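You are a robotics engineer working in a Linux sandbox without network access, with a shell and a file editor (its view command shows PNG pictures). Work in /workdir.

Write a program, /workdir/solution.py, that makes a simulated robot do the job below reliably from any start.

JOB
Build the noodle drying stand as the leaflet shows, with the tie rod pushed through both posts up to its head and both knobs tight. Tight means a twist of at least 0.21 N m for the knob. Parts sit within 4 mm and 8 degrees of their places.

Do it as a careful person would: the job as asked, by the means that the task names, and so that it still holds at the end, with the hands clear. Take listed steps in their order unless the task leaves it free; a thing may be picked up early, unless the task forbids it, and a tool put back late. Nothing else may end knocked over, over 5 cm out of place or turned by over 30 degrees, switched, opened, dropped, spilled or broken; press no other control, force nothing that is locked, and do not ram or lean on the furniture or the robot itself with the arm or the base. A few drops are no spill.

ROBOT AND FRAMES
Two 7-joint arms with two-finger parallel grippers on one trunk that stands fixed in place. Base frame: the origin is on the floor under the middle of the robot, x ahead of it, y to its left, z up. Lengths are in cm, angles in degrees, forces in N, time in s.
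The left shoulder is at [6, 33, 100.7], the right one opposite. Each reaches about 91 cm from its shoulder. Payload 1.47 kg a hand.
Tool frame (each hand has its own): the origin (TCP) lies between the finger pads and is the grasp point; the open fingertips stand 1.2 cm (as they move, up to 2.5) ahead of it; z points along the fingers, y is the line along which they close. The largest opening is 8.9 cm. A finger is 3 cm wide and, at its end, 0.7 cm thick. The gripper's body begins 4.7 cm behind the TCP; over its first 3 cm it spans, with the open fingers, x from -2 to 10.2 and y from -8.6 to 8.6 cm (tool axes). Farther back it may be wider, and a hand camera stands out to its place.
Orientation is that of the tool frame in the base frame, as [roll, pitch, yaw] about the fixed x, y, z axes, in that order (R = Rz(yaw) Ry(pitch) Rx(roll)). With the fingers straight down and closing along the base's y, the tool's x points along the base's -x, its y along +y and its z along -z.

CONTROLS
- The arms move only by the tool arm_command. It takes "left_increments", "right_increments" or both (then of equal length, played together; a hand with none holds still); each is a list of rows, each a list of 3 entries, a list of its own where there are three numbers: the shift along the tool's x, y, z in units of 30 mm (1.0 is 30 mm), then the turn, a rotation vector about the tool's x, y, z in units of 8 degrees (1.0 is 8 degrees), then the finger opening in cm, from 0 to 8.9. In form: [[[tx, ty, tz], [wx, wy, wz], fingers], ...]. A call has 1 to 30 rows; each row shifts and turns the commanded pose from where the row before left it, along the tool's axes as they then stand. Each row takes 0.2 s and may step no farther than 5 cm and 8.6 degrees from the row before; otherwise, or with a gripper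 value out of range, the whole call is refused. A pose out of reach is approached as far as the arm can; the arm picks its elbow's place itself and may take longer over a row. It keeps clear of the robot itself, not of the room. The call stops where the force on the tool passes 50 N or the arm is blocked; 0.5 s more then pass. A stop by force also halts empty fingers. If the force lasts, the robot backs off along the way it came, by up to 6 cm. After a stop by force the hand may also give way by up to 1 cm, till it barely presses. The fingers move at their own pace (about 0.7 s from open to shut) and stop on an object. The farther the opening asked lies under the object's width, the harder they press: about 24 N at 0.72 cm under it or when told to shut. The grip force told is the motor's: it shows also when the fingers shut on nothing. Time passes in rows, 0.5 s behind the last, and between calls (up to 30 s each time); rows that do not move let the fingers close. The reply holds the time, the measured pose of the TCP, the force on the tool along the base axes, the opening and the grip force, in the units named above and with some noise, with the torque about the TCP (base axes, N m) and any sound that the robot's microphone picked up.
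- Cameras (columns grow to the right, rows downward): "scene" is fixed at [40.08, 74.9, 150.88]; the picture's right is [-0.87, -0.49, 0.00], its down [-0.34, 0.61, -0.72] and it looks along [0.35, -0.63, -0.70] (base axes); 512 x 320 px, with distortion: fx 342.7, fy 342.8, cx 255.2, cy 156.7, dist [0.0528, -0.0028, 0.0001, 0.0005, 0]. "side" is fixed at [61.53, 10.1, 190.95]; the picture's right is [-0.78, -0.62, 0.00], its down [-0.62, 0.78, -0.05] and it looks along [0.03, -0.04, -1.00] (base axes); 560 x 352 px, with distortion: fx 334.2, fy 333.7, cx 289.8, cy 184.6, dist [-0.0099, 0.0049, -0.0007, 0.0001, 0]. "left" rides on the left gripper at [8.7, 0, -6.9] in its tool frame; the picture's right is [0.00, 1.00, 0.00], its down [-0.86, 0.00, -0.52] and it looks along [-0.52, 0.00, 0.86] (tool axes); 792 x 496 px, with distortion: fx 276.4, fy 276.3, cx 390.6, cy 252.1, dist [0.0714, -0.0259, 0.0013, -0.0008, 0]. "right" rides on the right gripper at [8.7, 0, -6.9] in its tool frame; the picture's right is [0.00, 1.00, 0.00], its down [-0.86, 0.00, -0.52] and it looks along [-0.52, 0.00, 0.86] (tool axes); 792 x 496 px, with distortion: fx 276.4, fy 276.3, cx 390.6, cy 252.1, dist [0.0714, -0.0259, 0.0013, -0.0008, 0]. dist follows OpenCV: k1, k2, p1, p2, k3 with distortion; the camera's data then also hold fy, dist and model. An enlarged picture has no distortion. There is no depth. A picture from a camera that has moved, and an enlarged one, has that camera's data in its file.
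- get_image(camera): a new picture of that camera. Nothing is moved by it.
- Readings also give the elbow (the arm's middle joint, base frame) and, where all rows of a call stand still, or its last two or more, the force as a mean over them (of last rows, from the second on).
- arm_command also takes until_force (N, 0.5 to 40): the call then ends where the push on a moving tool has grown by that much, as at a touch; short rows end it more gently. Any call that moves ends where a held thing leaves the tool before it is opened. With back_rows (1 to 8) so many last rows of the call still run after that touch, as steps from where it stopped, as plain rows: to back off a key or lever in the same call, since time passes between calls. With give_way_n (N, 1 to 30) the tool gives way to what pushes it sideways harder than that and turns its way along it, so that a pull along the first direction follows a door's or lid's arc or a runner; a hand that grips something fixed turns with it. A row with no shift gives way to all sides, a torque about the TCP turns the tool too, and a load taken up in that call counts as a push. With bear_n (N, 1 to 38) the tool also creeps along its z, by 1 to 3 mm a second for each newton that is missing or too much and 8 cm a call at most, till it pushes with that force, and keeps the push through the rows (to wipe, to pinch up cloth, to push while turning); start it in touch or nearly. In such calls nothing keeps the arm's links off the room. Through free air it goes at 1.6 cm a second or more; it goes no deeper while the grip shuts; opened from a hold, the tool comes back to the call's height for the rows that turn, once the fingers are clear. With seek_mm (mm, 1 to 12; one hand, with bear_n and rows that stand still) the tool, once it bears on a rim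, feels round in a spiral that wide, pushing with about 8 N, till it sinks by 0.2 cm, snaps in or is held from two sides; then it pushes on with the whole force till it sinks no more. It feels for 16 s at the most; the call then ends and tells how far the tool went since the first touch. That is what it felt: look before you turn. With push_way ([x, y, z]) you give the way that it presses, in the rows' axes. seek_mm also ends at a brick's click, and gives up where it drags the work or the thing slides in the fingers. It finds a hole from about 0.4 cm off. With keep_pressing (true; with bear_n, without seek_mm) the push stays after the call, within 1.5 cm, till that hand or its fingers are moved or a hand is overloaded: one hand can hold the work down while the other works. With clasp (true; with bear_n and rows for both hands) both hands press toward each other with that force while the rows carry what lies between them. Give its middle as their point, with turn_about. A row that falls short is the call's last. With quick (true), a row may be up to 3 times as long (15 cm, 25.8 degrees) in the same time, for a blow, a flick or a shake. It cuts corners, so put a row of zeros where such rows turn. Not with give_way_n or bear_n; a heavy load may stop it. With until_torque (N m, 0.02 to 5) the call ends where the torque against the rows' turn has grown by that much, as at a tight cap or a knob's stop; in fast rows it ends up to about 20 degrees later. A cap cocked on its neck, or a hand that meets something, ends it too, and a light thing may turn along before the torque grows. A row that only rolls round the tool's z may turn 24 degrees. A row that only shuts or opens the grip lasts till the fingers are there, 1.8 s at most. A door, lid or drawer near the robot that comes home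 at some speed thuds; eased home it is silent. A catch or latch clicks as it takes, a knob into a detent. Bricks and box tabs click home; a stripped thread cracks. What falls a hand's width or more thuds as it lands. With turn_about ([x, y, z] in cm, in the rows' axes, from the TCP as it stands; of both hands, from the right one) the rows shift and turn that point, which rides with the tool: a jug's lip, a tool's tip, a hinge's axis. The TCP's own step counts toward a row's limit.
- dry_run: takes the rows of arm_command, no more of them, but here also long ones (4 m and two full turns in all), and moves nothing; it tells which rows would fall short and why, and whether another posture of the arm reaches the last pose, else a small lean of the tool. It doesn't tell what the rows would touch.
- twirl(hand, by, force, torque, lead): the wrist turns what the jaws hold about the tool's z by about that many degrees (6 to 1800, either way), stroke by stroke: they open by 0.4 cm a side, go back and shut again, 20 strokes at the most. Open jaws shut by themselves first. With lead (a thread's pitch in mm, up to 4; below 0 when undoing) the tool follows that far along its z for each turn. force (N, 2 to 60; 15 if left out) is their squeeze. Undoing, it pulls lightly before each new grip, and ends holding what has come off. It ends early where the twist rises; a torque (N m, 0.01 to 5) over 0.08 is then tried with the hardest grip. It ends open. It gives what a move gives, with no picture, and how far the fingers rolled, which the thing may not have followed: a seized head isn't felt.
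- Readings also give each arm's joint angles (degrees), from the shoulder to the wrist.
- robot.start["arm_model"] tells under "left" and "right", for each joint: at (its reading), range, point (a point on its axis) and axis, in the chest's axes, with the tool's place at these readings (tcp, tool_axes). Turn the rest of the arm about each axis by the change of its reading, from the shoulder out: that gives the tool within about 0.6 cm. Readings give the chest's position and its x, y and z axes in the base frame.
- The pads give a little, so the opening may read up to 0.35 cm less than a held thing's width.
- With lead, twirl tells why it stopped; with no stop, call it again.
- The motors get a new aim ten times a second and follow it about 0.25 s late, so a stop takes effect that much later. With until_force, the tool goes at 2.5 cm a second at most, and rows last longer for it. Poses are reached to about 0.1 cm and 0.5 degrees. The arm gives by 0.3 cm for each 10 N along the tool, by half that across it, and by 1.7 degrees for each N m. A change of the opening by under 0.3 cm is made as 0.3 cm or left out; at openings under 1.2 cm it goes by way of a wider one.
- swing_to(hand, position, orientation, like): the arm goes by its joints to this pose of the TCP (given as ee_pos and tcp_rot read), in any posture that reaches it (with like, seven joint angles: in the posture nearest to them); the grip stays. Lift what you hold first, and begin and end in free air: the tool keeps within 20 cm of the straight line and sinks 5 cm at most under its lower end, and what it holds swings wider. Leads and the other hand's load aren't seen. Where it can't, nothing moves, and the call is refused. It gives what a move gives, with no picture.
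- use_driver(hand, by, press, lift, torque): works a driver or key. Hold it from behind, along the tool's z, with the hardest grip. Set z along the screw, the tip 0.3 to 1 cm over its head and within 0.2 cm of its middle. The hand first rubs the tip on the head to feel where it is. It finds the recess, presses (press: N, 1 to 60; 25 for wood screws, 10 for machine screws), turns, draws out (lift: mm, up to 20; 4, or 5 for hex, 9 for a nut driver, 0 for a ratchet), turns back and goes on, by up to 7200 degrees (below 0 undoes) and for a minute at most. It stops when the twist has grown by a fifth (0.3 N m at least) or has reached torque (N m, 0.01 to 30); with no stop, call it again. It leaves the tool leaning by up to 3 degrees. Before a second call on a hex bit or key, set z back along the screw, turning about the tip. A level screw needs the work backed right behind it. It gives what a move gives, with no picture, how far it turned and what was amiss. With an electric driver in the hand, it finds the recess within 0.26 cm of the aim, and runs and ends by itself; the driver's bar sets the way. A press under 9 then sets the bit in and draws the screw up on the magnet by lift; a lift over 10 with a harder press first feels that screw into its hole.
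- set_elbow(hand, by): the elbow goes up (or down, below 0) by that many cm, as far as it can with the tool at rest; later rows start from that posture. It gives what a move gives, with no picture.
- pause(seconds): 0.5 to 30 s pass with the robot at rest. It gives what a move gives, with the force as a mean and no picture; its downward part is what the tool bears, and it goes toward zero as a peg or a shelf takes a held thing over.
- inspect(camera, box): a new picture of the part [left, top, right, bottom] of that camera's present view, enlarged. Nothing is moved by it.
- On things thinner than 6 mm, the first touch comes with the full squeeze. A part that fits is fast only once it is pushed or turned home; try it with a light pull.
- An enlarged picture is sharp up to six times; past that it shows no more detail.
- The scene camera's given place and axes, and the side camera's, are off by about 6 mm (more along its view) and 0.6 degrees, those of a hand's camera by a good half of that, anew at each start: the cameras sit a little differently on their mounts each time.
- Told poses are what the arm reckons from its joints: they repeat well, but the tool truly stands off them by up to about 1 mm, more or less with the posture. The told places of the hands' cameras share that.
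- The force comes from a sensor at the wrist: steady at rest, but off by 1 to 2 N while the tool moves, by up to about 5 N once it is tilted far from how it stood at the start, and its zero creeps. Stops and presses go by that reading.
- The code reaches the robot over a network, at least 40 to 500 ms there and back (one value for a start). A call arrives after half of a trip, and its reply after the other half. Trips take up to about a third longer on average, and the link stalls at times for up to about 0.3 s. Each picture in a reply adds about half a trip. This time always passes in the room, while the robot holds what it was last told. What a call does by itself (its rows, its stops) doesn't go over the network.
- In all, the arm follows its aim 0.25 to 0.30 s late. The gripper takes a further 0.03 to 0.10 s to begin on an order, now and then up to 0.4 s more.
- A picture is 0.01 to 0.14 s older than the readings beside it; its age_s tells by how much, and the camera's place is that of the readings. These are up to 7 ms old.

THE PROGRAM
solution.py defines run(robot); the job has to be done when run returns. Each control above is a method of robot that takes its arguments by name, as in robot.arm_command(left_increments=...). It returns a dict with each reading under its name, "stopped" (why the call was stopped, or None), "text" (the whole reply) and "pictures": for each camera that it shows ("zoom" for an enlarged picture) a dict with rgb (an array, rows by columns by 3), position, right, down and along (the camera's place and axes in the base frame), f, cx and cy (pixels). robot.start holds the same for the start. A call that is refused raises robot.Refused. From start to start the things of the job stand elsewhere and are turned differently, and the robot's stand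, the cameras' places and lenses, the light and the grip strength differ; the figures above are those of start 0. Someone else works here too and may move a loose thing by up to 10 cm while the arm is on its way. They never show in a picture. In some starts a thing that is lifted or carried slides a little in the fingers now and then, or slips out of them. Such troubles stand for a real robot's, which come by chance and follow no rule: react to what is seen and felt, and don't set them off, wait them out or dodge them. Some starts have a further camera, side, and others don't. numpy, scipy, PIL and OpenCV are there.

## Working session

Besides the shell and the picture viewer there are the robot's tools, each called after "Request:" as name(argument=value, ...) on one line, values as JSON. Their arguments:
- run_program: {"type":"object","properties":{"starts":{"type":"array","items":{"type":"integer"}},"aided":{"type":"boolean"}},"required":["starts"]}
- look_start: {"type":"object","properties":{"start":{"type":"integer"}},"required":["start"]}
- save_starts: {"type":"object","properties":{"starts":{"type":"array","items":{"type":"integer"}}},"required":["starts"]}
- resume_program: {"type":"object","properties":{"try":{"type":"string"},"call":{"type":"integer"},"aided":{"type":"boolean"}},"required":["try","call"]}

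Start 0 reads:
t: 0.0
left_ee_pos: [38.71, 25.37, 109.61]
left_tcp_rot: [179.9, 0.1, 179.9]
left_ft_force: [0.0, 0.0, 0.0]
left_wrist_torque: [0.0, 0.0, 0.0]
left_finger_gap: 8.9
left_gripper_force: 0.1
left_joint angles: [59.8, -34.6, -32.7, 120.9, -18.0, 89.3, -147.9]
left_elbow: [1.9, 45.7, 127.31]
right_ee_pos: [38.45, -7.33, 108.27]
right_tcp_rot: [180.0, 0.0, -179.9]
right_ft_force: [0.0, 0.0, 0.0]
right_wrist_torque: [0.0, 0.0, 0.0]
right_finger_gap: 8.9
right_gripper_force: 0.1
right_joint angles: [40.9, -12.5, -2.2, 111.1, -0.5, 81.4, -141.3]
right_elbow: [5.2, -34.0, 130.4]
chest position: [-0.02, 0.0, 100.71]
chest axes: [[1.0, -0.0004, 0.0], [0.0004, 1.0, 0.0], [0.0, 0.0, 1.0]]
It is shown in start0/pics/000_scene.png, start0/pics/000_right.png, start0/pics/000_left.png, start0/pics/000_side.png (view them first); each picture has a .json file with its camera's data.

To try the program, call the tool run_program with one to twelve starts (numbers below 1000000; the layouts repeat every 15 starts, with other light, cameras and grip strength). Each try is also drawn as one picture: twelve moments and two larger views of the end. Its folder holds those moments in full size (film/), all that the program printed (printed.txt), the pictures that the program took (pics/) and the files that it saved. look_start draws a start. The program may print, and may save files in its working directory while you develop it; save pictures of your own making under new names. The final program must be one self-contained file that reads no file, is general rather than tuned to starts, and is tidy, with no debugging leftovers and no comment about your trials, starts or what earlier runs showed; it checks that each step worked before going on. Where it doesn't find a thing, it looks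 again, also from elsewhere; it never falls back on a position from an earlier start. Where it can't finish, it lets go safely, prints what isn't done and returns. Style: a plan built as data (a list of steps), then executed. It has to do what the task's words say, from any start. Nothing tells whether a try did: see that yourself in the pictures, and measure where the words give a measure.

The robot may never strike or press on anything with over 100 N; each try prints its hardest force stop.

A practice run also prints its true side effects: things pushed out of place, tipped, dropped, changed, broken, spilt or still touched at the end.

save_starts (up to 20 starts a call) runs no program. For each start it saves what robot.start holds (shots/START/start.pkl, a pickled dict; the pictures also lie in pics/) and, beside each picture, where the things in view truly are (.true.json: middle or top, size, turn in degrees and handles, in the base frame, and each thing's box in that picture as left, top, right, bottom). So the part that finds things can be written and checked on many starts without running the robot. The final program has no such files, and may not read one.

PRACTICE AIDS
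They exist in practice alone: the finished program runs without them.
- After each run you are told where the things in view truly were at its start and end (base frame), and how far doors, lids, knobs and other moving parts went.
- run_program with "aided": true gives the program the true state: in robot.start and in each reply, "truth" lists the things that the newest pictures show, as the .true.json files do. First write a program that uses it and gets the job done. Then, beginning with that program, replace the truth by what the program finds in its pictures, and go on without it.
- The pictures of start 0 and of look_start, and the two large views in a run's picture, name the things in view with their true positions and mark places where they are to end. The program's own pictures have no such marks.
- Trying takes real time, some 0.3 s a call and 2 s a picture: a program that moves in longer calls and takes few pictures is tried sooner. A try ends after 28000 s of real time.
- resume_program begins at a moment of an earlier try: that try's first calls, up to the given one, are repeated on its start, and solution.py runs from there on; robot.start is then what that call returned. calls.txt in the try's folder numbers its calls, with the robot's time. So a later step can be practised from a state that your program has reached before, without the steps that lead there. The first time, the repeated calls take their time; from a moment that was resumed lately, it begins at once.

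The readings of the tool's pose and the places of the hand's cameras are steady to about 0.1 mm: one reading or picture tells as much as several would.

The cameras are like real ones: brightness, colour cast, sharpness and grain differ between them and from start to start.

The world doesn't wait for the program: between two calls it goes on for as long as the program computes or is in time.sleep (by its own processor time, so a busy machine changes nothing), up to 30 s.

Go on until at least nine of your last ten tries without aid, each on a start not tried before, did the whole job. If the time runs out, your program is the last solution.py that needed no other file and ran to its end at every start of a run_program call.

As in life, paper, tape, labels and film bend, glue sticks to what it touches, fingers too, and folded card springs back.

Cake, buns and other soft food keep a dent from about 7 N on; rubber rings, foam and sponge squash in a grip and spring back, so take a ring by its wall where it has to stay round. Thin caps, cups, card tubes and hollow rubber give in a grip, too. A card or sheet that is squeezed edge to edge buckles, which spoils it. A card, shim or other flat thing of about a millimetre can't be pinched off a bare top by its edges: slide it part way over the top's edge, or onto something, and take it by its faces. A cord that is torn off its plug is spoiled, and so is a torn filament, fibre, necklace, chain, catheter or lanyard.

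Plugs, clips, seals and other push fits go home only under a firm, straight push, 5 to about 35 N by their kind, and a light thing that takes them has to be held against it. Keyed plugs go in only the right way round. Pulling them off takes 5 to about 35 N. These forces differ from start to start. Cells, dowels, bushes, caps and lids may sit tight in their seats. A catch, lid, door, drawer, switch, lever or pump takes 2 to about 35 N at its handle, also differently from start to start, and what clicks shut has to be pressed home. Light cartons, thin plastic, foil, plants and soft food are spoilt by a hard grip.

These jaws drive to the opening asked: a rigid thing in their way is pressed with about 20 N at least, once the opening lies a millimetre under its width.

```bash
cd /workdir; ls -laR . | head -50; cat start0/pics/*.json; nproc; python3 -c "import cv2, scipy, numpy; print(cv2.__version__, scipy.__version__, numpy.__version__)"
```

```text
.:
total 16
drwxr-xr-x  4 agent agent 4096 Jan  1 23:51 .
drwxr-xr-x 22 root  root  4096 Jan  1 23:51 ..
drwxr-xr-x  2 agent agent 4096 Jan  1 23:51 pics
drwxr-xr-x  3 agent agent 4096 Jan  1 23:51 start0

./pics:
total 8
drwxr-xr-x 2 agent agent 4096 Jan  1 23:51 .
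drwxr-xr-x 4 agent agent 4096 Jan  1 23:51 ..

./start0:
total 12
drwxr-xr-x 3 agent agent 4096 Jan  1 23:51 .
drwxr-xr-x 4 agent agent 4096 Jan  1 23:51 ..
drwxr-xr-x 2 agent agent 4096 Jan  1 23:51 pics

./start0/pics:
total 1728
drwxr-xr-x 2 agent agent   4096 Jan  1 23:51 .
drwxr-xr-x 3 agent agent   4096 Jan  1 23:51 ..
-rw-r--r-- 1 agent agent    272 Jan  1  1970 000_left.json
-rw-r--r-- 1 agent agent 524768 Jan  1  1970 000_left.png
-rw-r--r-- 1 agent agent    273 Jan  1  1970 000_right.json
-rw-r--r-- 1 agent agent 589159 Jan  1  1970 000_right.png
-rw-r--r-- 1 agent agent    272 Jan  1  1970 000_scene.json
-rw-r--r-- 1 agent agent 281032 Jan  1  1970 000_scene.png
-rw-r--r-- 1 agent agent    274 Jan  1  1970 000_side.json
-rw-r--r-- 1 agent agent 340612 Jan  1  1970 000_side.png
{"position": [30.09, 25.51, 116.48], "right": [0.0013, 1.0, 0.0013], "down": [0.8553, -0.0017, 0.5181], "along": [0.5181, 0.0005, -0.8553], "f": 276.4, "cx": 390.6, "cy": 252.1, "fy": 276.3, "dist": [0.0714, -0.0259, 0.0013, -0.0008, 0], "model": "radial", "age_s": 0.034}{"position": [29.81, -7.41, 115.31], "right": [-0.0026, 1.0, -0.0001], "down": [0.8565, 0.0022, 0.5162], "along": [0.5162, 0.0012, -0.8565], "f": 276.4, "cx": 390.6, "cy": 252.1, "fy": 276.3, "dist": [0.0714, -0.0259, 0.0013, -0.0008, 0], "model": "radial", "age_s": 0.036}{"position": [40.08, 74.9, 150.88], "right": [-0.8734, -0.4869, 0.0], "down": [-0.3396, 0.6091, -0.7167], "along": [0.349, -0.626, -0.6974], "f": 342.7, "cx": 255.2, "cy": 156.7, "fy": 342.8, "dist": [0.0528, -0.0028, 0.0001, 0.0005, 0], "model": "radial", "age_s": 0.049}{"position": [61.53, 10.1, 190.95], "right": [-0.7817, -0.6237, 0.0], "down": [-0.6228, 0.7805, -0.0545], "along": [0.034, -0.0426, -0.9985], "f": 334.2, "cx": 289.8, "cy": 184.6, "fy":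 333.7, "dist": [-0.0099, 0.0049, -0.0007, 0.0001, 0], "model": "radial", "age_s": 0.028}2
4.12.0 1.16.1 2.3.5
```

View /workdir/start0/pics/000_scene.png

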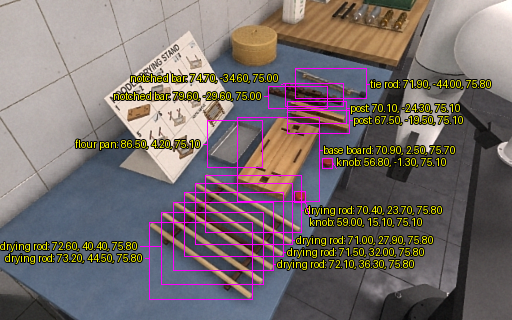

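View /workdir/start0/pics/000_right.png

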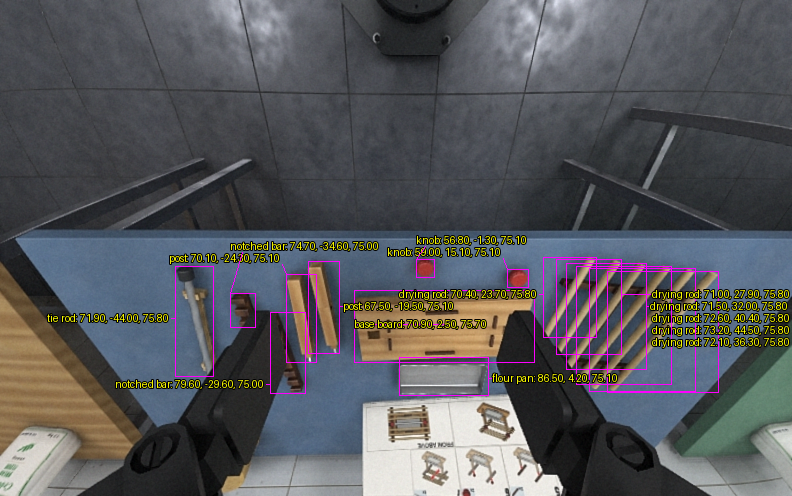

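View /workdir/start0/pics/000_left.png

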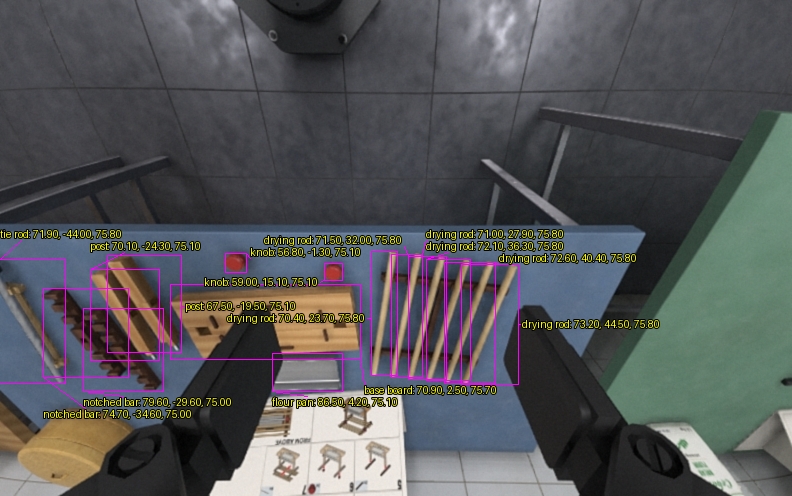

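View /workdir/start0/pics/000_side.png

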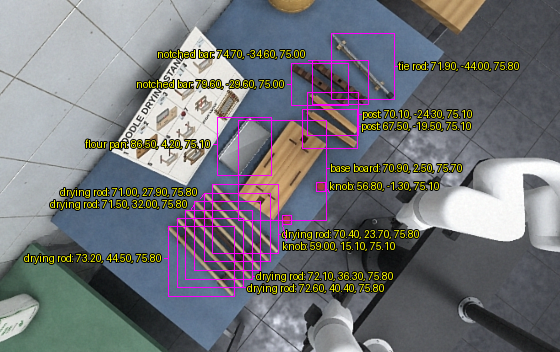

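Request:
save_starts(starts=[0,1,2,3,4,5,6,7,8,9,10,11,12,13,14])

```text
shots/0: start.pkl, pics/000_scene.true.json, pics/000_right.true.json, pics/000_left.true.json, pics/000_side.true.json
shots/1: start.pkl, pics/000_scene.true.json, pics/000_right.true.json, pics/000_left.true.json, pics/000_side.true.json
shots/2: start.pkl, pics/000_scene.true.json, pics/000_right.true.json, pics/000_left.true.json, pics/000_side.true.json
shots/3: start.pkl, pics/000_scene.true.json, pics/000_right.true.json, pics/000_left.true.json, pics/000_side.true.json
shots/4: start.pkl, pics/000_scene.true.json, pics/000_right.true.json, pics/000_left.true.json, pics/000_side.true.json
shots/5: start.pkl, pics/000_scene.true.json, pics/000_right.true.json, pics/000_left.true.json, pics/000_side.true.json
shots/6: start.pkl, pics/000_scene.true.json, pics/000_right.true.json, pics/000_left.true.json, pics/000_side.true.json
shots/7: start.pkl, pics/000_scene.true.json, pics/000_right.true.json, pics/000_left.true.json, pics/000_side.true.json
shots/8: start.pkl, pics/000_scene.true.json, pics/000_right.true.json, pics/000_left.true.json, pics/000_side.true.json
shots/9: start.pkl, pics/000_scene.true.json, pics/000_right.true.json, pics/000_left.true.json, pics/000_side.true.json
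shots/10: start.pkl, pics/000_scene.true.json, pics/000_right.true.json, pics/000_left.true.json, pics/000_side.true.json
shots/11: start.pkl, pics/000_scene.true.json, pics/000_right.true.json, pics/000_left.true.json, pics/000_side.true.json
shots/12: start.pkl, pics/000_scene.true.json, pics/000_right.true.json, pics/000_left.true.json, pics/000_side.true.json
shots/13: start.pkl, pics/000_scene.true.json, pics/000_right.true.json, pics/000_left.true.json, pics/000_side.true.json
shots/14: start.pkl, pics/000_scene.true.json, pics/000_right.true.json, pics/000_left.true.json, pics/000_side.true.json
```

```bash
cd /workdir; cat > solution.py <<'EOF'
import numpy as np
from PIL import Image
def run(robot):
    print(robot.start.keys())
    for k,v in robot.start.items():
        if k!='pictures': print(k, v)
    r=robot.inspect(camera='scene', box=[95,20,235,190])
    print(r['text']); print({k:(v if k!='rgb' else v.shape) for k,v in r['pictures']['zoom'].items()})
    r=robot.inspect(camera='side', box=[90,20,260,200])
    r=robot.inspect(camera='right', box=[350,380,570,496])
EOF
```

```text
(no output)
```

Request:
run_program(starts=[0], aided=true)

```text
start 0: the program ran to its end; ended at 1 s after 3 calls; force stops 0; side effects: none; picture: runs/002_start0/film.png
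truly, at the start (base frame, cm): base board middle [70.9, 2.5, 75.7], turned -87.0 degrees; post middle [67.5, -19.5, 75.1], turned -87.0 degrees; notched bar middle [79.6, -29.6, 75.0], turned -86.0 degrees; post middle [70.1, -24.3, 75.1], turned -91.0 degrees; notched bar middle [74.7, -34.6, 75.0], turned -89.0 degrees; tie rod middle [71.9, -44.0, 75.8], turned -99.0 degrees; drying rod middle [73.2, 44.5, 75.8], turned -97.0 degrees; drying rod middle [72.6, 40.4, 75.8], turned -97.0 degrees; drying rod middle [72.1, 36.3, 75.8], turned -97.0 degrees; drying rod middle [71.5, 32.0, 75.8], turned -97.0 degrees; drying rod middle [71.0, 27.9, 75.8], turned -97.0 degrees; drying rod middle [70.4, 23.7, 75.8], turned -97.0 degrees; flour pan middle [86.5, 4.2, 75.1], turned -89.0 degrees; knob middle [59.0, 15.1, 75.1], turned -80.0 degrees; knob middle [56.8, -1.3, 75.1], turned -95.0 degrees
truly, at the end (base frame, cm): base board middle [70.9, 2.5, 75.7], turned -87.0 degrees; post middle [67.5, -19.5, 75.1], turned -87.0 degrees; notched bar middle [79.6, -29.6, 75.0], turned -86.0 degrees; post middle [70.1, -24.3, 75.1], turned -91.0 degrees; notched bar middle [74.7, -34.6, 75.0], turned -89.0 degrees; tie rod middle [71.9, -44.0, 75.8], turned -99.0 degrees; drying rod middle [73.2, 44.5, 75.8], turned -97.0 degrees; drying rod middle [72.6, 40.4, 75.8], turned -97.0 degrees; drying rod middle [72.1, 36.3, 75.8], turned -97.0 degrees; drying rod middle [71.5, 32.0, 75.8], turned -97.0 degrees; drying rod middle [71.0, 27.9, 75.8], turned -97.0 degrees; drying rod middle [70.4, 23.7, 75.8], turned -97.0 degrees; flour pan middle [86.5, 4.2, 75.1], turned -89.0 degrees; knob middle [59.0, 15.1, 75.1], turned -80.0 degrees; knob middle [56.8, -1.3, 75.1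], turned -95.0 degrees
71.5, 32.0, 75.8], 'size': [1.2, 1.2, 32.0], 'yaw': -97.0, 'tilt': 90, 'foot_top_z': [75.2, 76.4]}, {'name': 'drying rod', 'centre': [71.0, 27.9, 75.8], 'size': [1.2, 1.2, 32.0], 'yaw': -97.0, 'tilt': 90, 'foot_top_z': [75.2, 76.4]}, {'name': 'drying rod', 'centre': [70.4, 23.7, 75.8], 'size': [1.2, 1.2, 32.0], 'yaw': -97.0, 'tilt': 90, 'foot_top_z': [75.2, 76.4]}, {'name': 'flour pan', 'centre': [86.5, 4.2, 75.1], 'size': [19.0, 10.0, 2.2], 'yaw': -89.0, 'tilt': 0, 'foot_top_z': [74.0, 76.2]}, {'name': 'knob', 'centre': [59.0, 15.1, 75.1], 'size': [3.0, 3.0, 2.2], 'yaw': -80.0, 'tilt': 0, 'foot_top_z': [74.0, 76.2]}, {'name': 'knob', 'centre': [56.8, -1.3, 75.1], 'size': [3.0, 3.0, 2.2], 'yaw': -95.0, 'tilt': 0, 'foot_top_z': [74.0, 76.2]}]
arm_model {'left': {'at': [59.79, -34.63, -32.67, 120.89, -17.99, 89.29, -147.89], 'range': [[-175.0, 175.0], [-116.0, 118.0], [-175.0, 175.0], [-3.0, 181.0], [-175.0, 175.0], [-95.0, 178.0], [-175.0, 175.0]], 'point': [[6.0, 33.0, 0.0], [6.0, 33.0, 0.0], [-2.38, 47.39, 24.11], [1.9, 45.67, 26.62], [32.23, 29.39, 33.59], [32.23, 29.39, 33.59], [38.67, 25.36, 23.89]], 'axis': [[0.0, 0.0, -1.0], [0.8642, 0.5032, 0.0], [0.2859, -0.4911, -0.8229], [0.5039, 0.8074, -0.3068], [-0.8462, 0.5327, 0.012], [0.5328, 0.8463, 0.0021], [-0.0015, -0.0016, 1.0]], 'slides': [False, False, False, False, False, False, False], 'tcp': [38.69, 25.38, 8.91], 'tool_axes': [[-1.0, 0.0015, -0.0015], [0.0015, 1.0, 0.0016], [0.0015, 0.0016, -1.0]]}, 'right': {'at': [40.9, -12.53, -2.24, 111.13, -0.47, 81.42, -141.34], 'range': [[-175.0, 175.0], [-116.0, 118.0], [-175.0, 175.0], [-3.0, 181.0], [-175.0, 175.0], [-95.0, 178.0], [-175.0, 175.0]], 'point': [[6.0, -33.0, 0.0], [6.0, -33.0, 0.0], [1.2, -37.16, 28.6], [5.2, -33.96, 29.74], [32.54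, -12.07, 32.28], [32.54, -12.07, 32.28], [38.46, -7.31, 22.57]], 'axis': [[0.0, 0.0, 1.0], [-0.6548, 0.7558, 0.0], [-0.1639, -0.142, 0.9762], [-0.6254, 0.7802, 0.0085], [0.7707, 0.6194, -0.1497], [-0.6264, 0.7795, 0.0005], [-0.0007, 0.0, -1.0]], 'slides': [False, False, False, False, False, False, False], 'tcp': [38.45, -7.31, 7.59], 'tool_axes': [[-1.0, -0.0022, 0.0007], [-0.0022, 1.0, 0.0], [-0.0007, 0.0, -1.0]]}}
1.90 times; it has an f, cx and cy of its own
{'position': array([ 40.08,  74.9 , 150.88]), 'right': array([-0.8734, -0.4869,  0.    ]), 'down': array([-0.3396,  0.6091, -0.7167]), 'along': array([ 0.349 , -0.626 , -0.6974]), 'f': 649.7, 'cx': 425.1, 'cy': 256.9, 'age_s': 0.049, 'rgb': (320, 512, 3)}
```

```bash
cd /workdir; ls -R runs/002_start0; cut -c1-1200 runs/002_start0/printed.txt | head -40; cat shots/0/pics/000_side.true.json; cat runs/002_start0/calls.txt
```

```text
runs/002_start0:
calls.txt
film
film.png
pics
printed.txt
solution.py

runs/002_start0/film:
00_0s.png
01_0s.png
02_0s.png
03_0s.png
04_0s.png
05_0s.png
06_1s.png
07_1s.png
08_1s.png
09_1s.png
10_1s.png
11_1s.png

runs/002_start0/pics:
000_left.json
000_left.png
000_right.json
000_right.png
000_scene.json
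000_scene.png
000_side.json
000_side.png
001_zoom.json
001_zoom.png
002_zoom.json
002_zoom.png
003_zoom.json
003_zoom.png
dict_keys(['stopped', 'text', 't', 'left_ee_pos', 'left_tcp_rot', 'left_ft_force', 'left_wrist_torque', 'left_finger_gap', 'left_gripper_force', 'left_joint angles', 'left_elbow', 'right_ee_pos', 'right_tcp_rot', 'right_ft_force', 'right_wrist_torque', 'right_finger_gap', 'right_gripper_force', 'right_joint angles', 'right_elbow', 'chest position', 'chest axes', 'truth', 'pictures', 'arm_model'])
stopped None
text t: 0.0
left_ee_pos: [38.71, 25.37, 109.61]
left_tcp_rot: [179.9, 0.1, 179.9]
left_ft_force: [0.0, 0.0, 0.0]
left_wrist_torque: [0.0, 0.0, 0.0]
left_finger_gap: 8.9
left_gripper_force: 0.1
left_joint angles: [59.8, -34.6, -32.7, 120.9, -18.0, 89.3, -147.9]
left_elbow: [1.9, 45.7, 127.31]
right_ee_pos: [38.45, -7.33, 108.27]
right_tcp_rot: [180.0, 0.0, -179.9]
right_ft_force: [0.0, 0.0, 0.0]
right_wrist_torque: [0.0, 0.0, 0.0]
right_finger_gap: 8.9
right_gripper_force: 0.1
right_joint angles: [40.9, -12.5, -2.2, 111.1, -0.5, 81.4, -141.3]
right_elbow: [5.2, -34.0, 130.4]
chest position: [-0.02, 0.0, 100.71]
chest axes: [[1.0, -0.0004, 0.0], [0.0004, 1.0, 0.0], [0.0, 0.0, 1.0]]
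t 0.0
left_ee_pos [38.71, 25.37, 109.61]
left_tcp_rot [179.9, 0.1, 179.9]
left_ft_force [0.0, 0.0, 0.0]
left_wrist_torque [0.0, 0.0, 0.0]
left_finger_gap 8.9
left_gripper_force 0.1
left_joint angles [59.8, -34.6, -32.7, 120.9, -18.0, 89.3, -147.9]
left_elbow [1.9, 45.7, 127.31]
right_ee_pos [38.45, -7.33, 108.27]
right_tcp_rot [180.0, 0.0, -179.9]
right_ft_force [0.0, 0.0, 0.0]
right_wrist_torque [0.0, 0.0, 0.0]
right_finger_gap 8.9
right_gripper_force 0.1
right_joint angles [40.9, -12.5, -2.2, 111.1, -0.5, 81.4, -141.3]
right_elbow [5.2, -34.0, 130.4]
chest position [-0.02, 0.0, 100.71]
chest axes [[1.0, -0.0004, 0.0], [0.0004, 1.0, 0.0], [0.0, 0.0, 1.0]]
{"time_s": 0.0, "things": [{"name": "base board", "centre": [70.9, 2.5, 75.7], "size": [32.0, 15.0, 3.5], "yaw": -87.0, "tilt": 0, "foot_top_z": [74.0, 77.5], "box": [238, 120, 326, 220]}, {"name": "post", "centre": [67.5, -19.5, 75.1], "size": [2.2, 2.2, 22.4], "yaw": -87.0, "tilt": 90, "foot_top_z": [74.0, 76.2], "box": [302, 109, 357, 148]}, {"name": "notched bar", "centre": [79.6, -29.6, 75.0], "size": [2.4, 22.8, 2.0], "yaw": -86.0, "tilt": 0, "foot_top_z": [74.0, 76.0], "box": [291, 63, 348, 105]}, {"name": "post", "centre": [70.1, -24.3, 75.1], "size": [2.2, 2.2, 22.4], "yaw": -91.0, "tilt": 90, "foot_top_z": [74.0, 76.2], "box": [307, 92, 358, 135]}, {"name": "notched bar", "centre": [74.7, -34.6, 75.0], "size": [2.4, 22.8, 2.0], "yaw": -89.0, "tilt": 0, "foot_top_z": [74.0, 76.0], "box": [312, 60, 368, 104]}, {"name": "tie rod", "centre": [71.9, -44.0, 75.8], "size": [2.2, 2.2, 31.2], "yaw": -99.0, "tilt": 90, "foot_top_z": [74.6, 77.0], "box": [331, 33, 394, 99]}, {"name": "drying rod", "centre": [73.2, 44.5, 75.8], "size": [1.2, 1.2, 32.0], "yaw": -97.0, "tilt": 90, "foot_top_z": [75.2, 76.4], "box": [168, 226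, 234, 296]}, {"name": "drying rod", "centre": [72.6, 40.4, 75.8], "size": [1.2, 1.2, 32.0], "yaw": -97.0, "tilt": 90, "foot_top_z": [75.2, 76.4], "box": [177, 218, 243, 287]}, {"name": "drying rod", "centre": [72.1, 36.3, 75.8], "size": [1.2, 1.2, 32.0], "yaw": -97.0, "tilt": 90, "foot_top_z": [75.2, 76.4], "box": [185, 210, 252, 279]}, {"name": "drying rod", "centre": [71.5, 32.0, 75.8], "size": [1.2, 1.2, 32.0], "yaw": -97.0, "tilt": 90, "foot_top_z": [75.2, 76.4], "box": [194, 201, 260, 270]}, {"name": "drying rod", "centre": [71.0, 27.9, 75.8], "size": [1.2, 1.2, 32.0], "yaw": -97.0, "tilt": 90, "foot_top_z": [75.2, 76.4], "box": [204, 193, 270, 261]}, {"name": "drying rod", "centre": [70.4, 23.7, 75.8], "size": [1.2, 1.2, 32.0], "yaw": -97.0, "tilt": 90, "foot_top_z": [75.2, 76.4], "box": [212, 184, 278, 253]}, {"name": "flour pan", "centre": [86.5, 4.2, 75.1], "size": [19.0, 10.0, 2.2], "yaw": -89.0, "tilt": 0, "foot_top_z": [74.0, 76.2], "box": [217, 117, 271, 175]}, {"name": "knob", "centre": [59.0, 15.1, 75.1], "size": [3.0, 3.0, 2.2], "yaw": -80.0, "tilt": 0, "foot_top_z": [74.0, 76.2], "box": [282, 215, 291, 224]}, {"name": "knob", "centre": [56.8, -1.3, 75.1], "size": [3.0, 3.0, 2.2], "yaw": -95.0, "tilt": 0, "foot_top_z": [74.0, 76.2], "box": [316, 182, 325, 191]}]}1 0.1 s inspect
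2 0.3 s inspect
3 0.5 s inspect
```

View /workdir/runs/002_start0/pics/001_zoom.png

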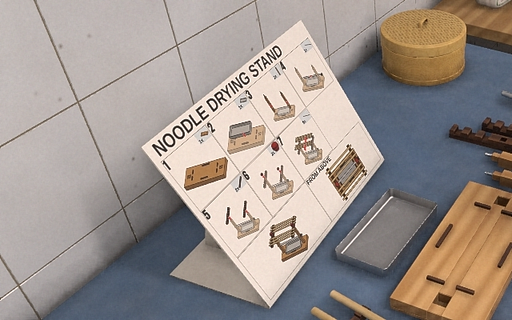

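View /workdir/runs/002_start0/pics/003_zoom.png

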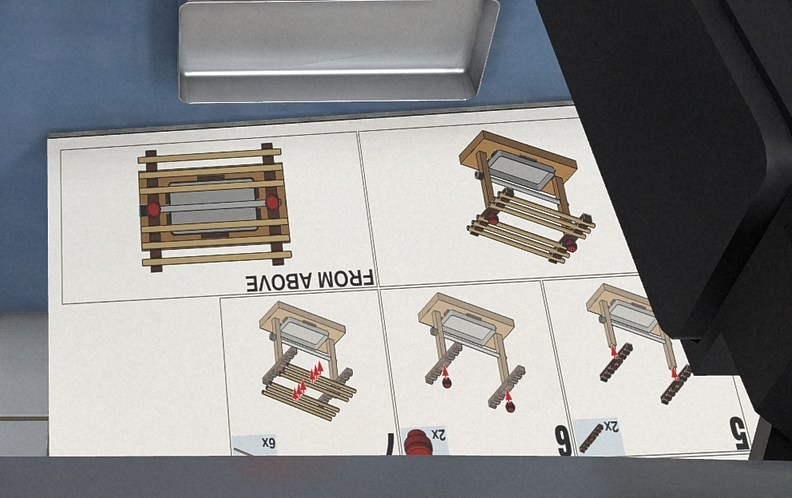

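View /workdir/runs/002_start0/film.png

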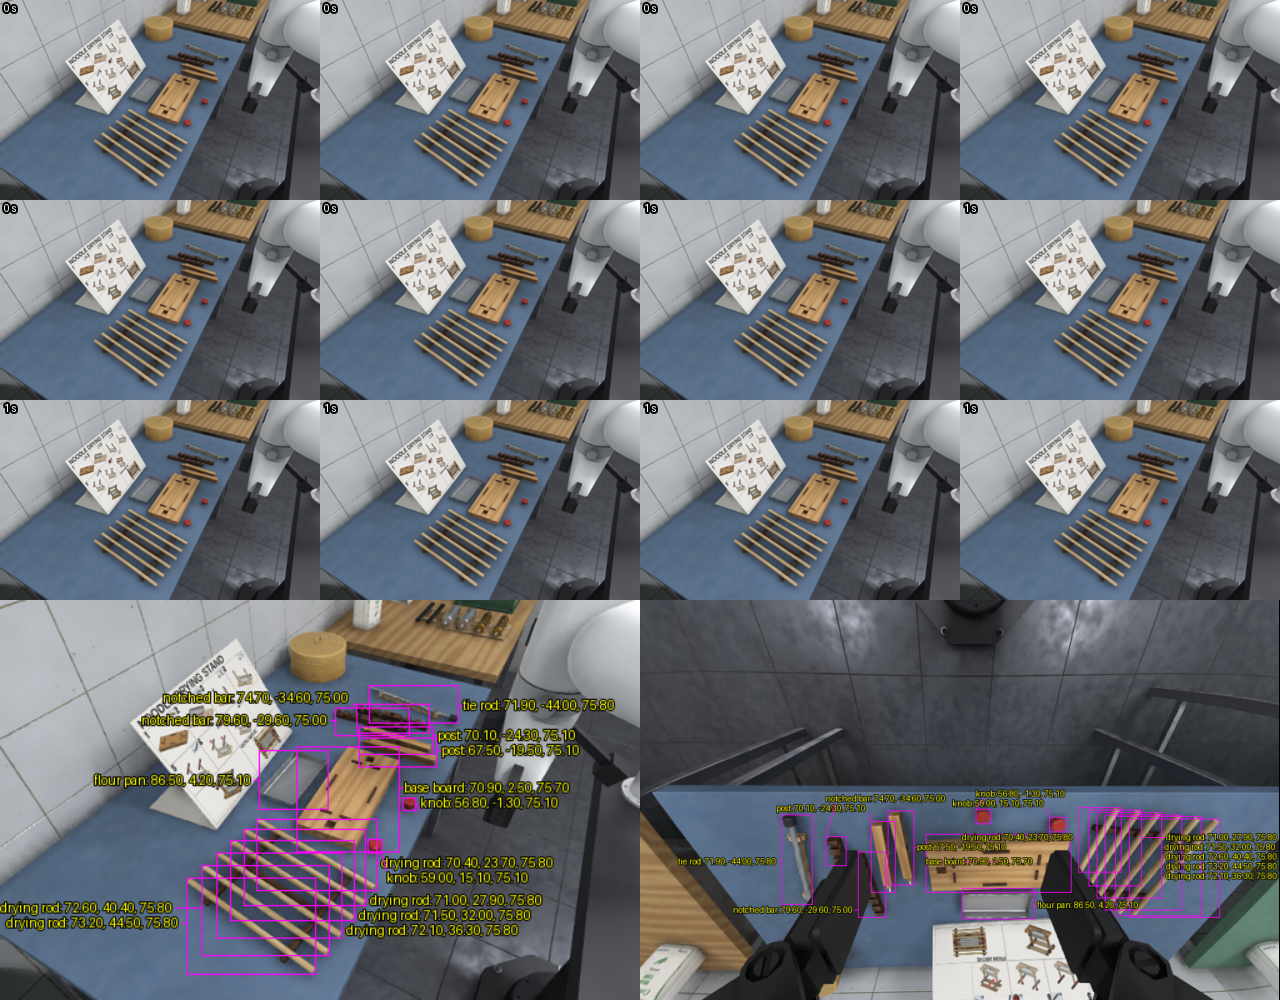

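```bash
cd /workdir; cat > lay.py <<'EOF'
import pickle, json, glob
for s in range(15):
    d=pickle.load(open(f'shots/{s}/start.pkl','rb'))
    th={}
    for f in glob.glob(f'shots/{s}/pics/*.true.json'):
        for t in json.load(open(f))['things']:
            th[(t['name'],tuple(t['centre']))]=t
    print('start',s, list(d['pictures'].keys()), d['chest position'], d['left_ee_pos'], d['right_ee_pos'], d['pictures']['scene']['position'])
    for k,t in sorted(th.items()):
        print('   ',t['name'],t['centre'],t['size'],t['yaw'],t['tilt'],{kk:v for kk,v in t.items() if kk not in ('name','centre','size','yaw','tilt','box','foot_top_z')} or '')
EOF
python3 lay.py | head -120
```

```text
start 0 ['scene', 'right', 'left', 'side'] [-0.02, 0.0, 100.71] [38.71, 25.37, 109.61] [38.45, -7.33, 108.27] [ 40.08  74.9  150.88]
    base board [70.9, 2.5, 75.7] [32.0, 15.0, 3.5] -87.0 0 
    drying rod [70.4, 23.7, 75.8] [1.2, 1.2, 32.0] -97.0 90 
    drying rod [71.0, 27.9, 75.8] [1.2, 1.2, 32.0] -97.0 90 
    drying rod [71.5, 32.0, 75.8] [1.2, 1.2, 32.0] -97.0 90 
    drying rod [72.1, 36.3, 75.8] [1.2, 1.2, 32.0] -97.0 90 
    drying rod [72.6, 40.4, 75.8] [1.2, 1.2, 32.0] -97.0 90 
    drying rod [73.2, 44.5, 75.8] [1.2, 1.2, 32.0] -97.0 90 
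    flour pan [86.5, 4.2, 75.1] [19.0, 10.0, 2.2] -89.0 0 
    knob [56.8, -1.3, 75.1] [3.0, 3.0, 2.2] -95.0 0 
    knob [59.0, 15.1, 75.1] [3.0, 3.0, 2.2] -80.0 0 
    notched bar [74.7, -34.6, 75.0] [2.4, 22.8, 2.0] -89.0 0 
    notched bar [79.6, -29.6, 75.0] [2.4, 22.8, 2.0] -86.0 0 
    post [67.5, -19.5, 75.1] [2.2, 2.2, 22.4] -87.0 90 
    post [70.1, -24.3, 75.1] [2.2, 2.2, 22.4] -91.0 90 
    tie rod [71.9, -44.0, 75.8] [2.2, 2.2, 31.2] -99.0 90 
start 1 ['scene', 'right', 'left', 'side'] [0.01, 0.0, 100.71] [45.22, 29.65, 101.24] [45.33, -9.3, 101.25] [ 53.99  79.48 152.07]
    base board [70.9, -0.9, 75.7] [32.0, 15.0, 3.5] -88.0 0 
    drying rod [69.6, 47.3, 75.8] [1.2, 1.2, 32.0] -88.0 90 
    drying rod [69.8, 43.2, 75.8] [1.2, 1.2, 32.0] -88.0 90 
    drying rod [69.9, 39.0, 75.8] [1.2, 1.2, 32.0] -88.0 90 
    drying rod [70.1, 34.7, 75.8] [1.2, 1.2, 32.0] -88.0 90 
    drying rod [70.2, 30.6, 75.8] [1.2, 1.2, 32.0] -88.0 90 
    drying rod [70.4, 26.3, 75.8] [1.2, 1.2, 32.0] -88.0 90 
    flour pan [86.7, 11.2, 75.1] [19.0, 10.0, 2.2] -87.0 0 
    knob [58.2, 6.5, 75.1] [3.0, 3.0, 2.2] -77.0 0 
    knob [58.9, -2.9, 75.1] [3.0, 3.0, 2.2] -103.0 0 
    notched bar [65.4, -38.7, 75.0] [2.4, 22.8, 2.0] -87.0 0 
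    notched bar [71.2, -32.0, 75.0] [2.4, 22.8, 2.0] -93.0 0 
    post [71.0, -27.2, 75.1] [2.2, 2.2, 22.4] -89.0 90 
    post [73.4, -21.2, 75.1] [2.2, 2.2, 22.4] -88.0 90 
    rod holder [70.0, 36.9, 74.9] [24.0, 21.2, 1.8] -88.0 0 
    tie rod [70.2, -47.3, 75.8] [2.2, 2.2, 31.2] -101.0 90 
start 2 ['scene', 'right', 'left', 'side'] [0.01, -0.01, 100.71] [32.27, 63.21, 105.26] [48.39, -10.41, 100.95] [ 37.49 -63.48 174.61]
    base board [70.9, -1.1, 75.7] [32.0, 15.0, 3.5] -87.0 0 
    drying rod [73.5, 41.2, 75.8] [1.2, 1.2, 32.0] -89.0 90 
    drying rod [73.6, 37.1, 75.8] [1.2, 1.2, 32.0] -89.0 90 
    drying rod [73.7, 32.9, 75.8] [1.2, 1.2, 32.0] -89.0 90 
    drying rod [73.8, 28.6, 75.8] [1.2, 1.2, 32.0] -89.0 90 
    drying rod [73.9, 24.5, 75.8] [1.2, 1.2, 32.0] -89.0 90 
    drying rod [74.0, 20.2, 75.8] [1.2, 1.2, 32.0] -89.0 90 
    flour pan [86.8, 5.6, 75.1] [19.0, 10.0, 2.2] -95.0 0 
    knob [57.7, 2.9, 75.1] [3.0, 3.0, 2.2] -92.0 0 
    knob [58.6, -6.1, 75.1] [3.0, 3.0, 2.2] -119.0 0 
    notched bar [77.1, -37.4, 75.0] [2.4, 22.8, 2.0] -91.0 0 
    notched bar [77.2, -31.6, 75.0] [2.4, 22.8, 2.0] -91.0 0 
    post [69.7, -26.8, 75.1] [2.2, 2.2, 22.4] -89.0 90 
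    post [70.3, -21.5, 75.1] [2.2, 2.2, 22.4] -86.0 90 
    tie rod [74.5, -45.1, 75.8] [2.2, 2.2, 31.2] -103.0 90 
start 3 ['scene', 'right', 'left', 'side'] [0.01, -0.02, 100.7] [38.02, 26.3, 107.72] [45.35, -9.1, 100.92] [ 40.58 -55.3  172.58]
    base board [70.7, 0.8, 75.7] [32.0, 15.0, 3.5] -88.0 0 
    drying rod [69.9, 24.3, 75.8] [1.2, 1.2, 32.0] -107.0 90 
    drying rod [71.2, 28.4, 75.8] [1.2, 1.2, 32.0] -107.0 90 
    drying rod [72.4, 32.4, 75.8] [1.2, 1.2, 32.0] -107.0 90 
    drying rod [73.6, 36.5, 75.8] [1.2, 1.2, 32.0] -107.0 90 
    drying rod [74.8, 40.5, 75.8] [1.2, 1.2, 32.0] -107.0 90 
    drying rod [76.0, 44.5, 75.8] [1.2, 1.2, 32.0] -107.0 90 
    flour pan [88.0, 3.7, 75.1] [19.0, 10.0, 2.2] -87.0 0 
    knob [56.5, -1.0, 75.1] [3.0, 3.0, 2.2] -82.0 0 
    knob [58.6, 10.7, 75.1] [3.0, 3.0, 2.2] -98.0 0 
    notched bar [72.2, -31.3, 75.0] [2.4, 22.8, 2.0] -89.0 0 
    notched bar [74.6, -39.1, 75.0] [2.4, 22.8, 2.0] -91.0 0 
    post [68.3, -26.2, 75.1] [2.2, 2.2, 22.4] -85.0 90 
    post [70.9, -19.6, 75.1] [2.2, 2.2, 22.4] -83.0 90 
    tie rod [72.2, -45.6, 75.8] [2.2, 2.2, 31.2] -99.0 90 
start 4 ['scene', 'right', 'left', 'side'] [-0.02, 0.01, 100.69] [31.92, 63.53, 107.27] [38.14, -9.08, 109.46] [ 24.82 117.68 179.53]
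    base board [70.7, 1.3, 75.7] [32.0, 15.0, 3.5] -90.0 0 
    drying rod [74.6, 46.7, 75.8] [1.2, 1.2, 32.0] -86.0 90 
    drying rod [74.9, 42.6, 75.8] [1.2, 1.2, 32.0] -86.0 90 
    drying rod [75.2, 38.4, 75.8] [1.2, 1.2, 32.0] -86.0 90 
    drying rod [75.6, 34.1, 75.8] [1.2, 1.2, 32.0] -86.0 90 
    drying rod [75.9, 30.0, 75.8] [1.2, 1.2, 32.0] -86.0 90 
    drying rod [76.2, 25.8, 75.8] [1.2, 1.2, 32.0] -86.0 90 
    flour pan [85.8, -5.2, 75.1] [19.0, 10.0, 2.2] -90.0 0 
    knob [56.8, 2.8, 75.1] [3.0, 3.0, 2.2] -72.0 0 
    knob [57.0, 8.7, 75.1] [3.0, 3.0, 2.2] -98.0 0 
    notched bar [68.6, -38.6, 75.0] [2.4, 22.8, 2.0] -106.0 0 
    notched bar [70.8, -31.5, 75.0] [2.4, 22.8, 2.0] -90.0 0 
    post [66.0, -17.5, 75.1] [2.2, 2.2, 22.4] -90.0 90 
    post [73.5, -25.7, 75.1] [2.2, 2.2, 22.4] -100.0 90 
    tie rod [76.8, -46.5, 75.8] [2.2, 2.2, 31.2] -89.0 90 
start 5 ['scene', 'right', 'left', 'side'] [-0.0, -0.0, 100.7] [31.92, 63.55, 103.62] [43.7, -15.2, 100.14] [ 25.55  83.64 162.53]
    base board [70.6, 2.5, 75.7] [32.0, 15.0, 3.5] -87.0 0 
    drying rod [71.4, 45.9, 75.8] [1.2, 1.2, 32.0] -74.0 90 
    drying rod [72.5, 41.9, 75.8] [1.2, 1.2, 32.0] -74.0 90 
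    drying rod [73.6, 37.9, 75.8] [1.2, 1.2, 32.0] -74.0 90 
    drying rod [74.8, 33.8, 75.8] [1.2, 1.2, 32.0] -74.0 90 
    drying rod [75.9, 29.8, 75.8] [1.2, 1.2, 32.0] -74.0 90 
    drying rod [77.1, 25.7, 75.8] [1.2, 1.2, 32.0] -74.0 90 
    flour pan [88.8, -7.4, 75.1] [19.0, 10.0, 2.2] -90.0 0 
    knob [56.1, 0.9, 75.1] [3.0, 3.0, 2.2] -110.0 0 
    knob [56.9, 10.1, 75.1] [3.0, 3.0, 2.2] -77.0 0 
    notched bar [65.6, -32.1, 75.0] [2.4, 22.8, 2.0] -91.0 0 
    notched bar [76.2, -38.8, 75.0] [2.4, 22.8, 2.0] -86.0 0 
    post [68.7, -17.3, 75.1] [2.2, 2.2, 22.4] -90.0 90 
    post [73.2, -24.7, 75.1] [2.2, 2.2, 22.4] -93.0 90 
    tie rod [72.2, -45.8, 75.8] [2.2, 2.2, 31.2] -83.0 90 
start 6 ['scene', 'right', 'left', 'side'] [0.01, 0.01, 100.71] [32.1, 63.42, 103.52] [45.46, -8.75, 99.93] [ 22.17  59.87 179.33]
    base board [70.6, 1.8, 75.7] [32.0, 15.0, 3.5] -94.0 0 
    drying rod [76.9, 46.3, 75.8] [1.2, 1.2, 32.0] -89.0 90 
    drying rod [77.0, 42.2, 75.8] [1.2, 1.2, 32.0] -89.0 90 
    drying rod [77.1, 33.7, 75.8] [1.2, 1.2, 32.0] -89.0 90 
    drying rod [77.1, 38.0, 75.8] [1.2, 1.2, 32.0] -89.0 90 
    drying rod [77.2, 29.6, 75.8] [1.2, 1.2, 32.0] -89.0 90 
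    drying rod [77.3, 25.3, 75.8] [1.2, 1.2, 32.0] -89.0 90 
    flour pan [86.6, -5.8, 75.1] [19.0, 10.0, 2.2] -86.0 0 
    knob [56.6, -7.2, 75.1] [3.0, 3.0, 2.2] -56.0 0 
    knob [57.5, 5.1, 75.1] [3.0, 3.0, 2.2] -85.0 0 
    notched bar [68.8, -36.9, 75.0] [2.4, 22.8, 2.0] -90.0 0 
    notched bar [70.8, -31.5, 75.0] [2.4, 22.8, 2.0] -90.0 0 
    post [65.4, -21.5, 75.1] [2.2, 2.2, 22.4] -88.0 90 
    post [71.7, -26.5, 75.1] [2.2, 2.2, 22.4] -92.0 90 
    tie rod [73.6, -43.6, 75.8] [2.2, 2.2, 31.2] -83.0 90 
start 7 ['scene', 'right', 'left', 'side'] [0.0, -0.02, 100.7] [31.48, 63.91, 109.56] [44.27, -13.51, 104.27] [  33.84 -114.82  172.42]
    base board [70.4, 2.3, 75.7] [32.0, 15.0, 3.5] -85.0 0 
    drying rod [75.8, 24.1, 75.8] [1.2, 1.2, 32.0] -94.0 90 
    drying rod [76.1, 28.3, 75.8] [1.2, 1.2, 32.0] -94.0 90 
    drying rod [76.3, 32.4, 75.8] [1.2, 1.2, 32.0] -94.0 90 
    drying rod [76.6, 36.7, 75.8] [1.2, 1.2, 32.0] -94.0 90 
    drying rod [76.9, 40.9, 75.8] [1.2, 1.2, 32.0] -94.0 90 
```

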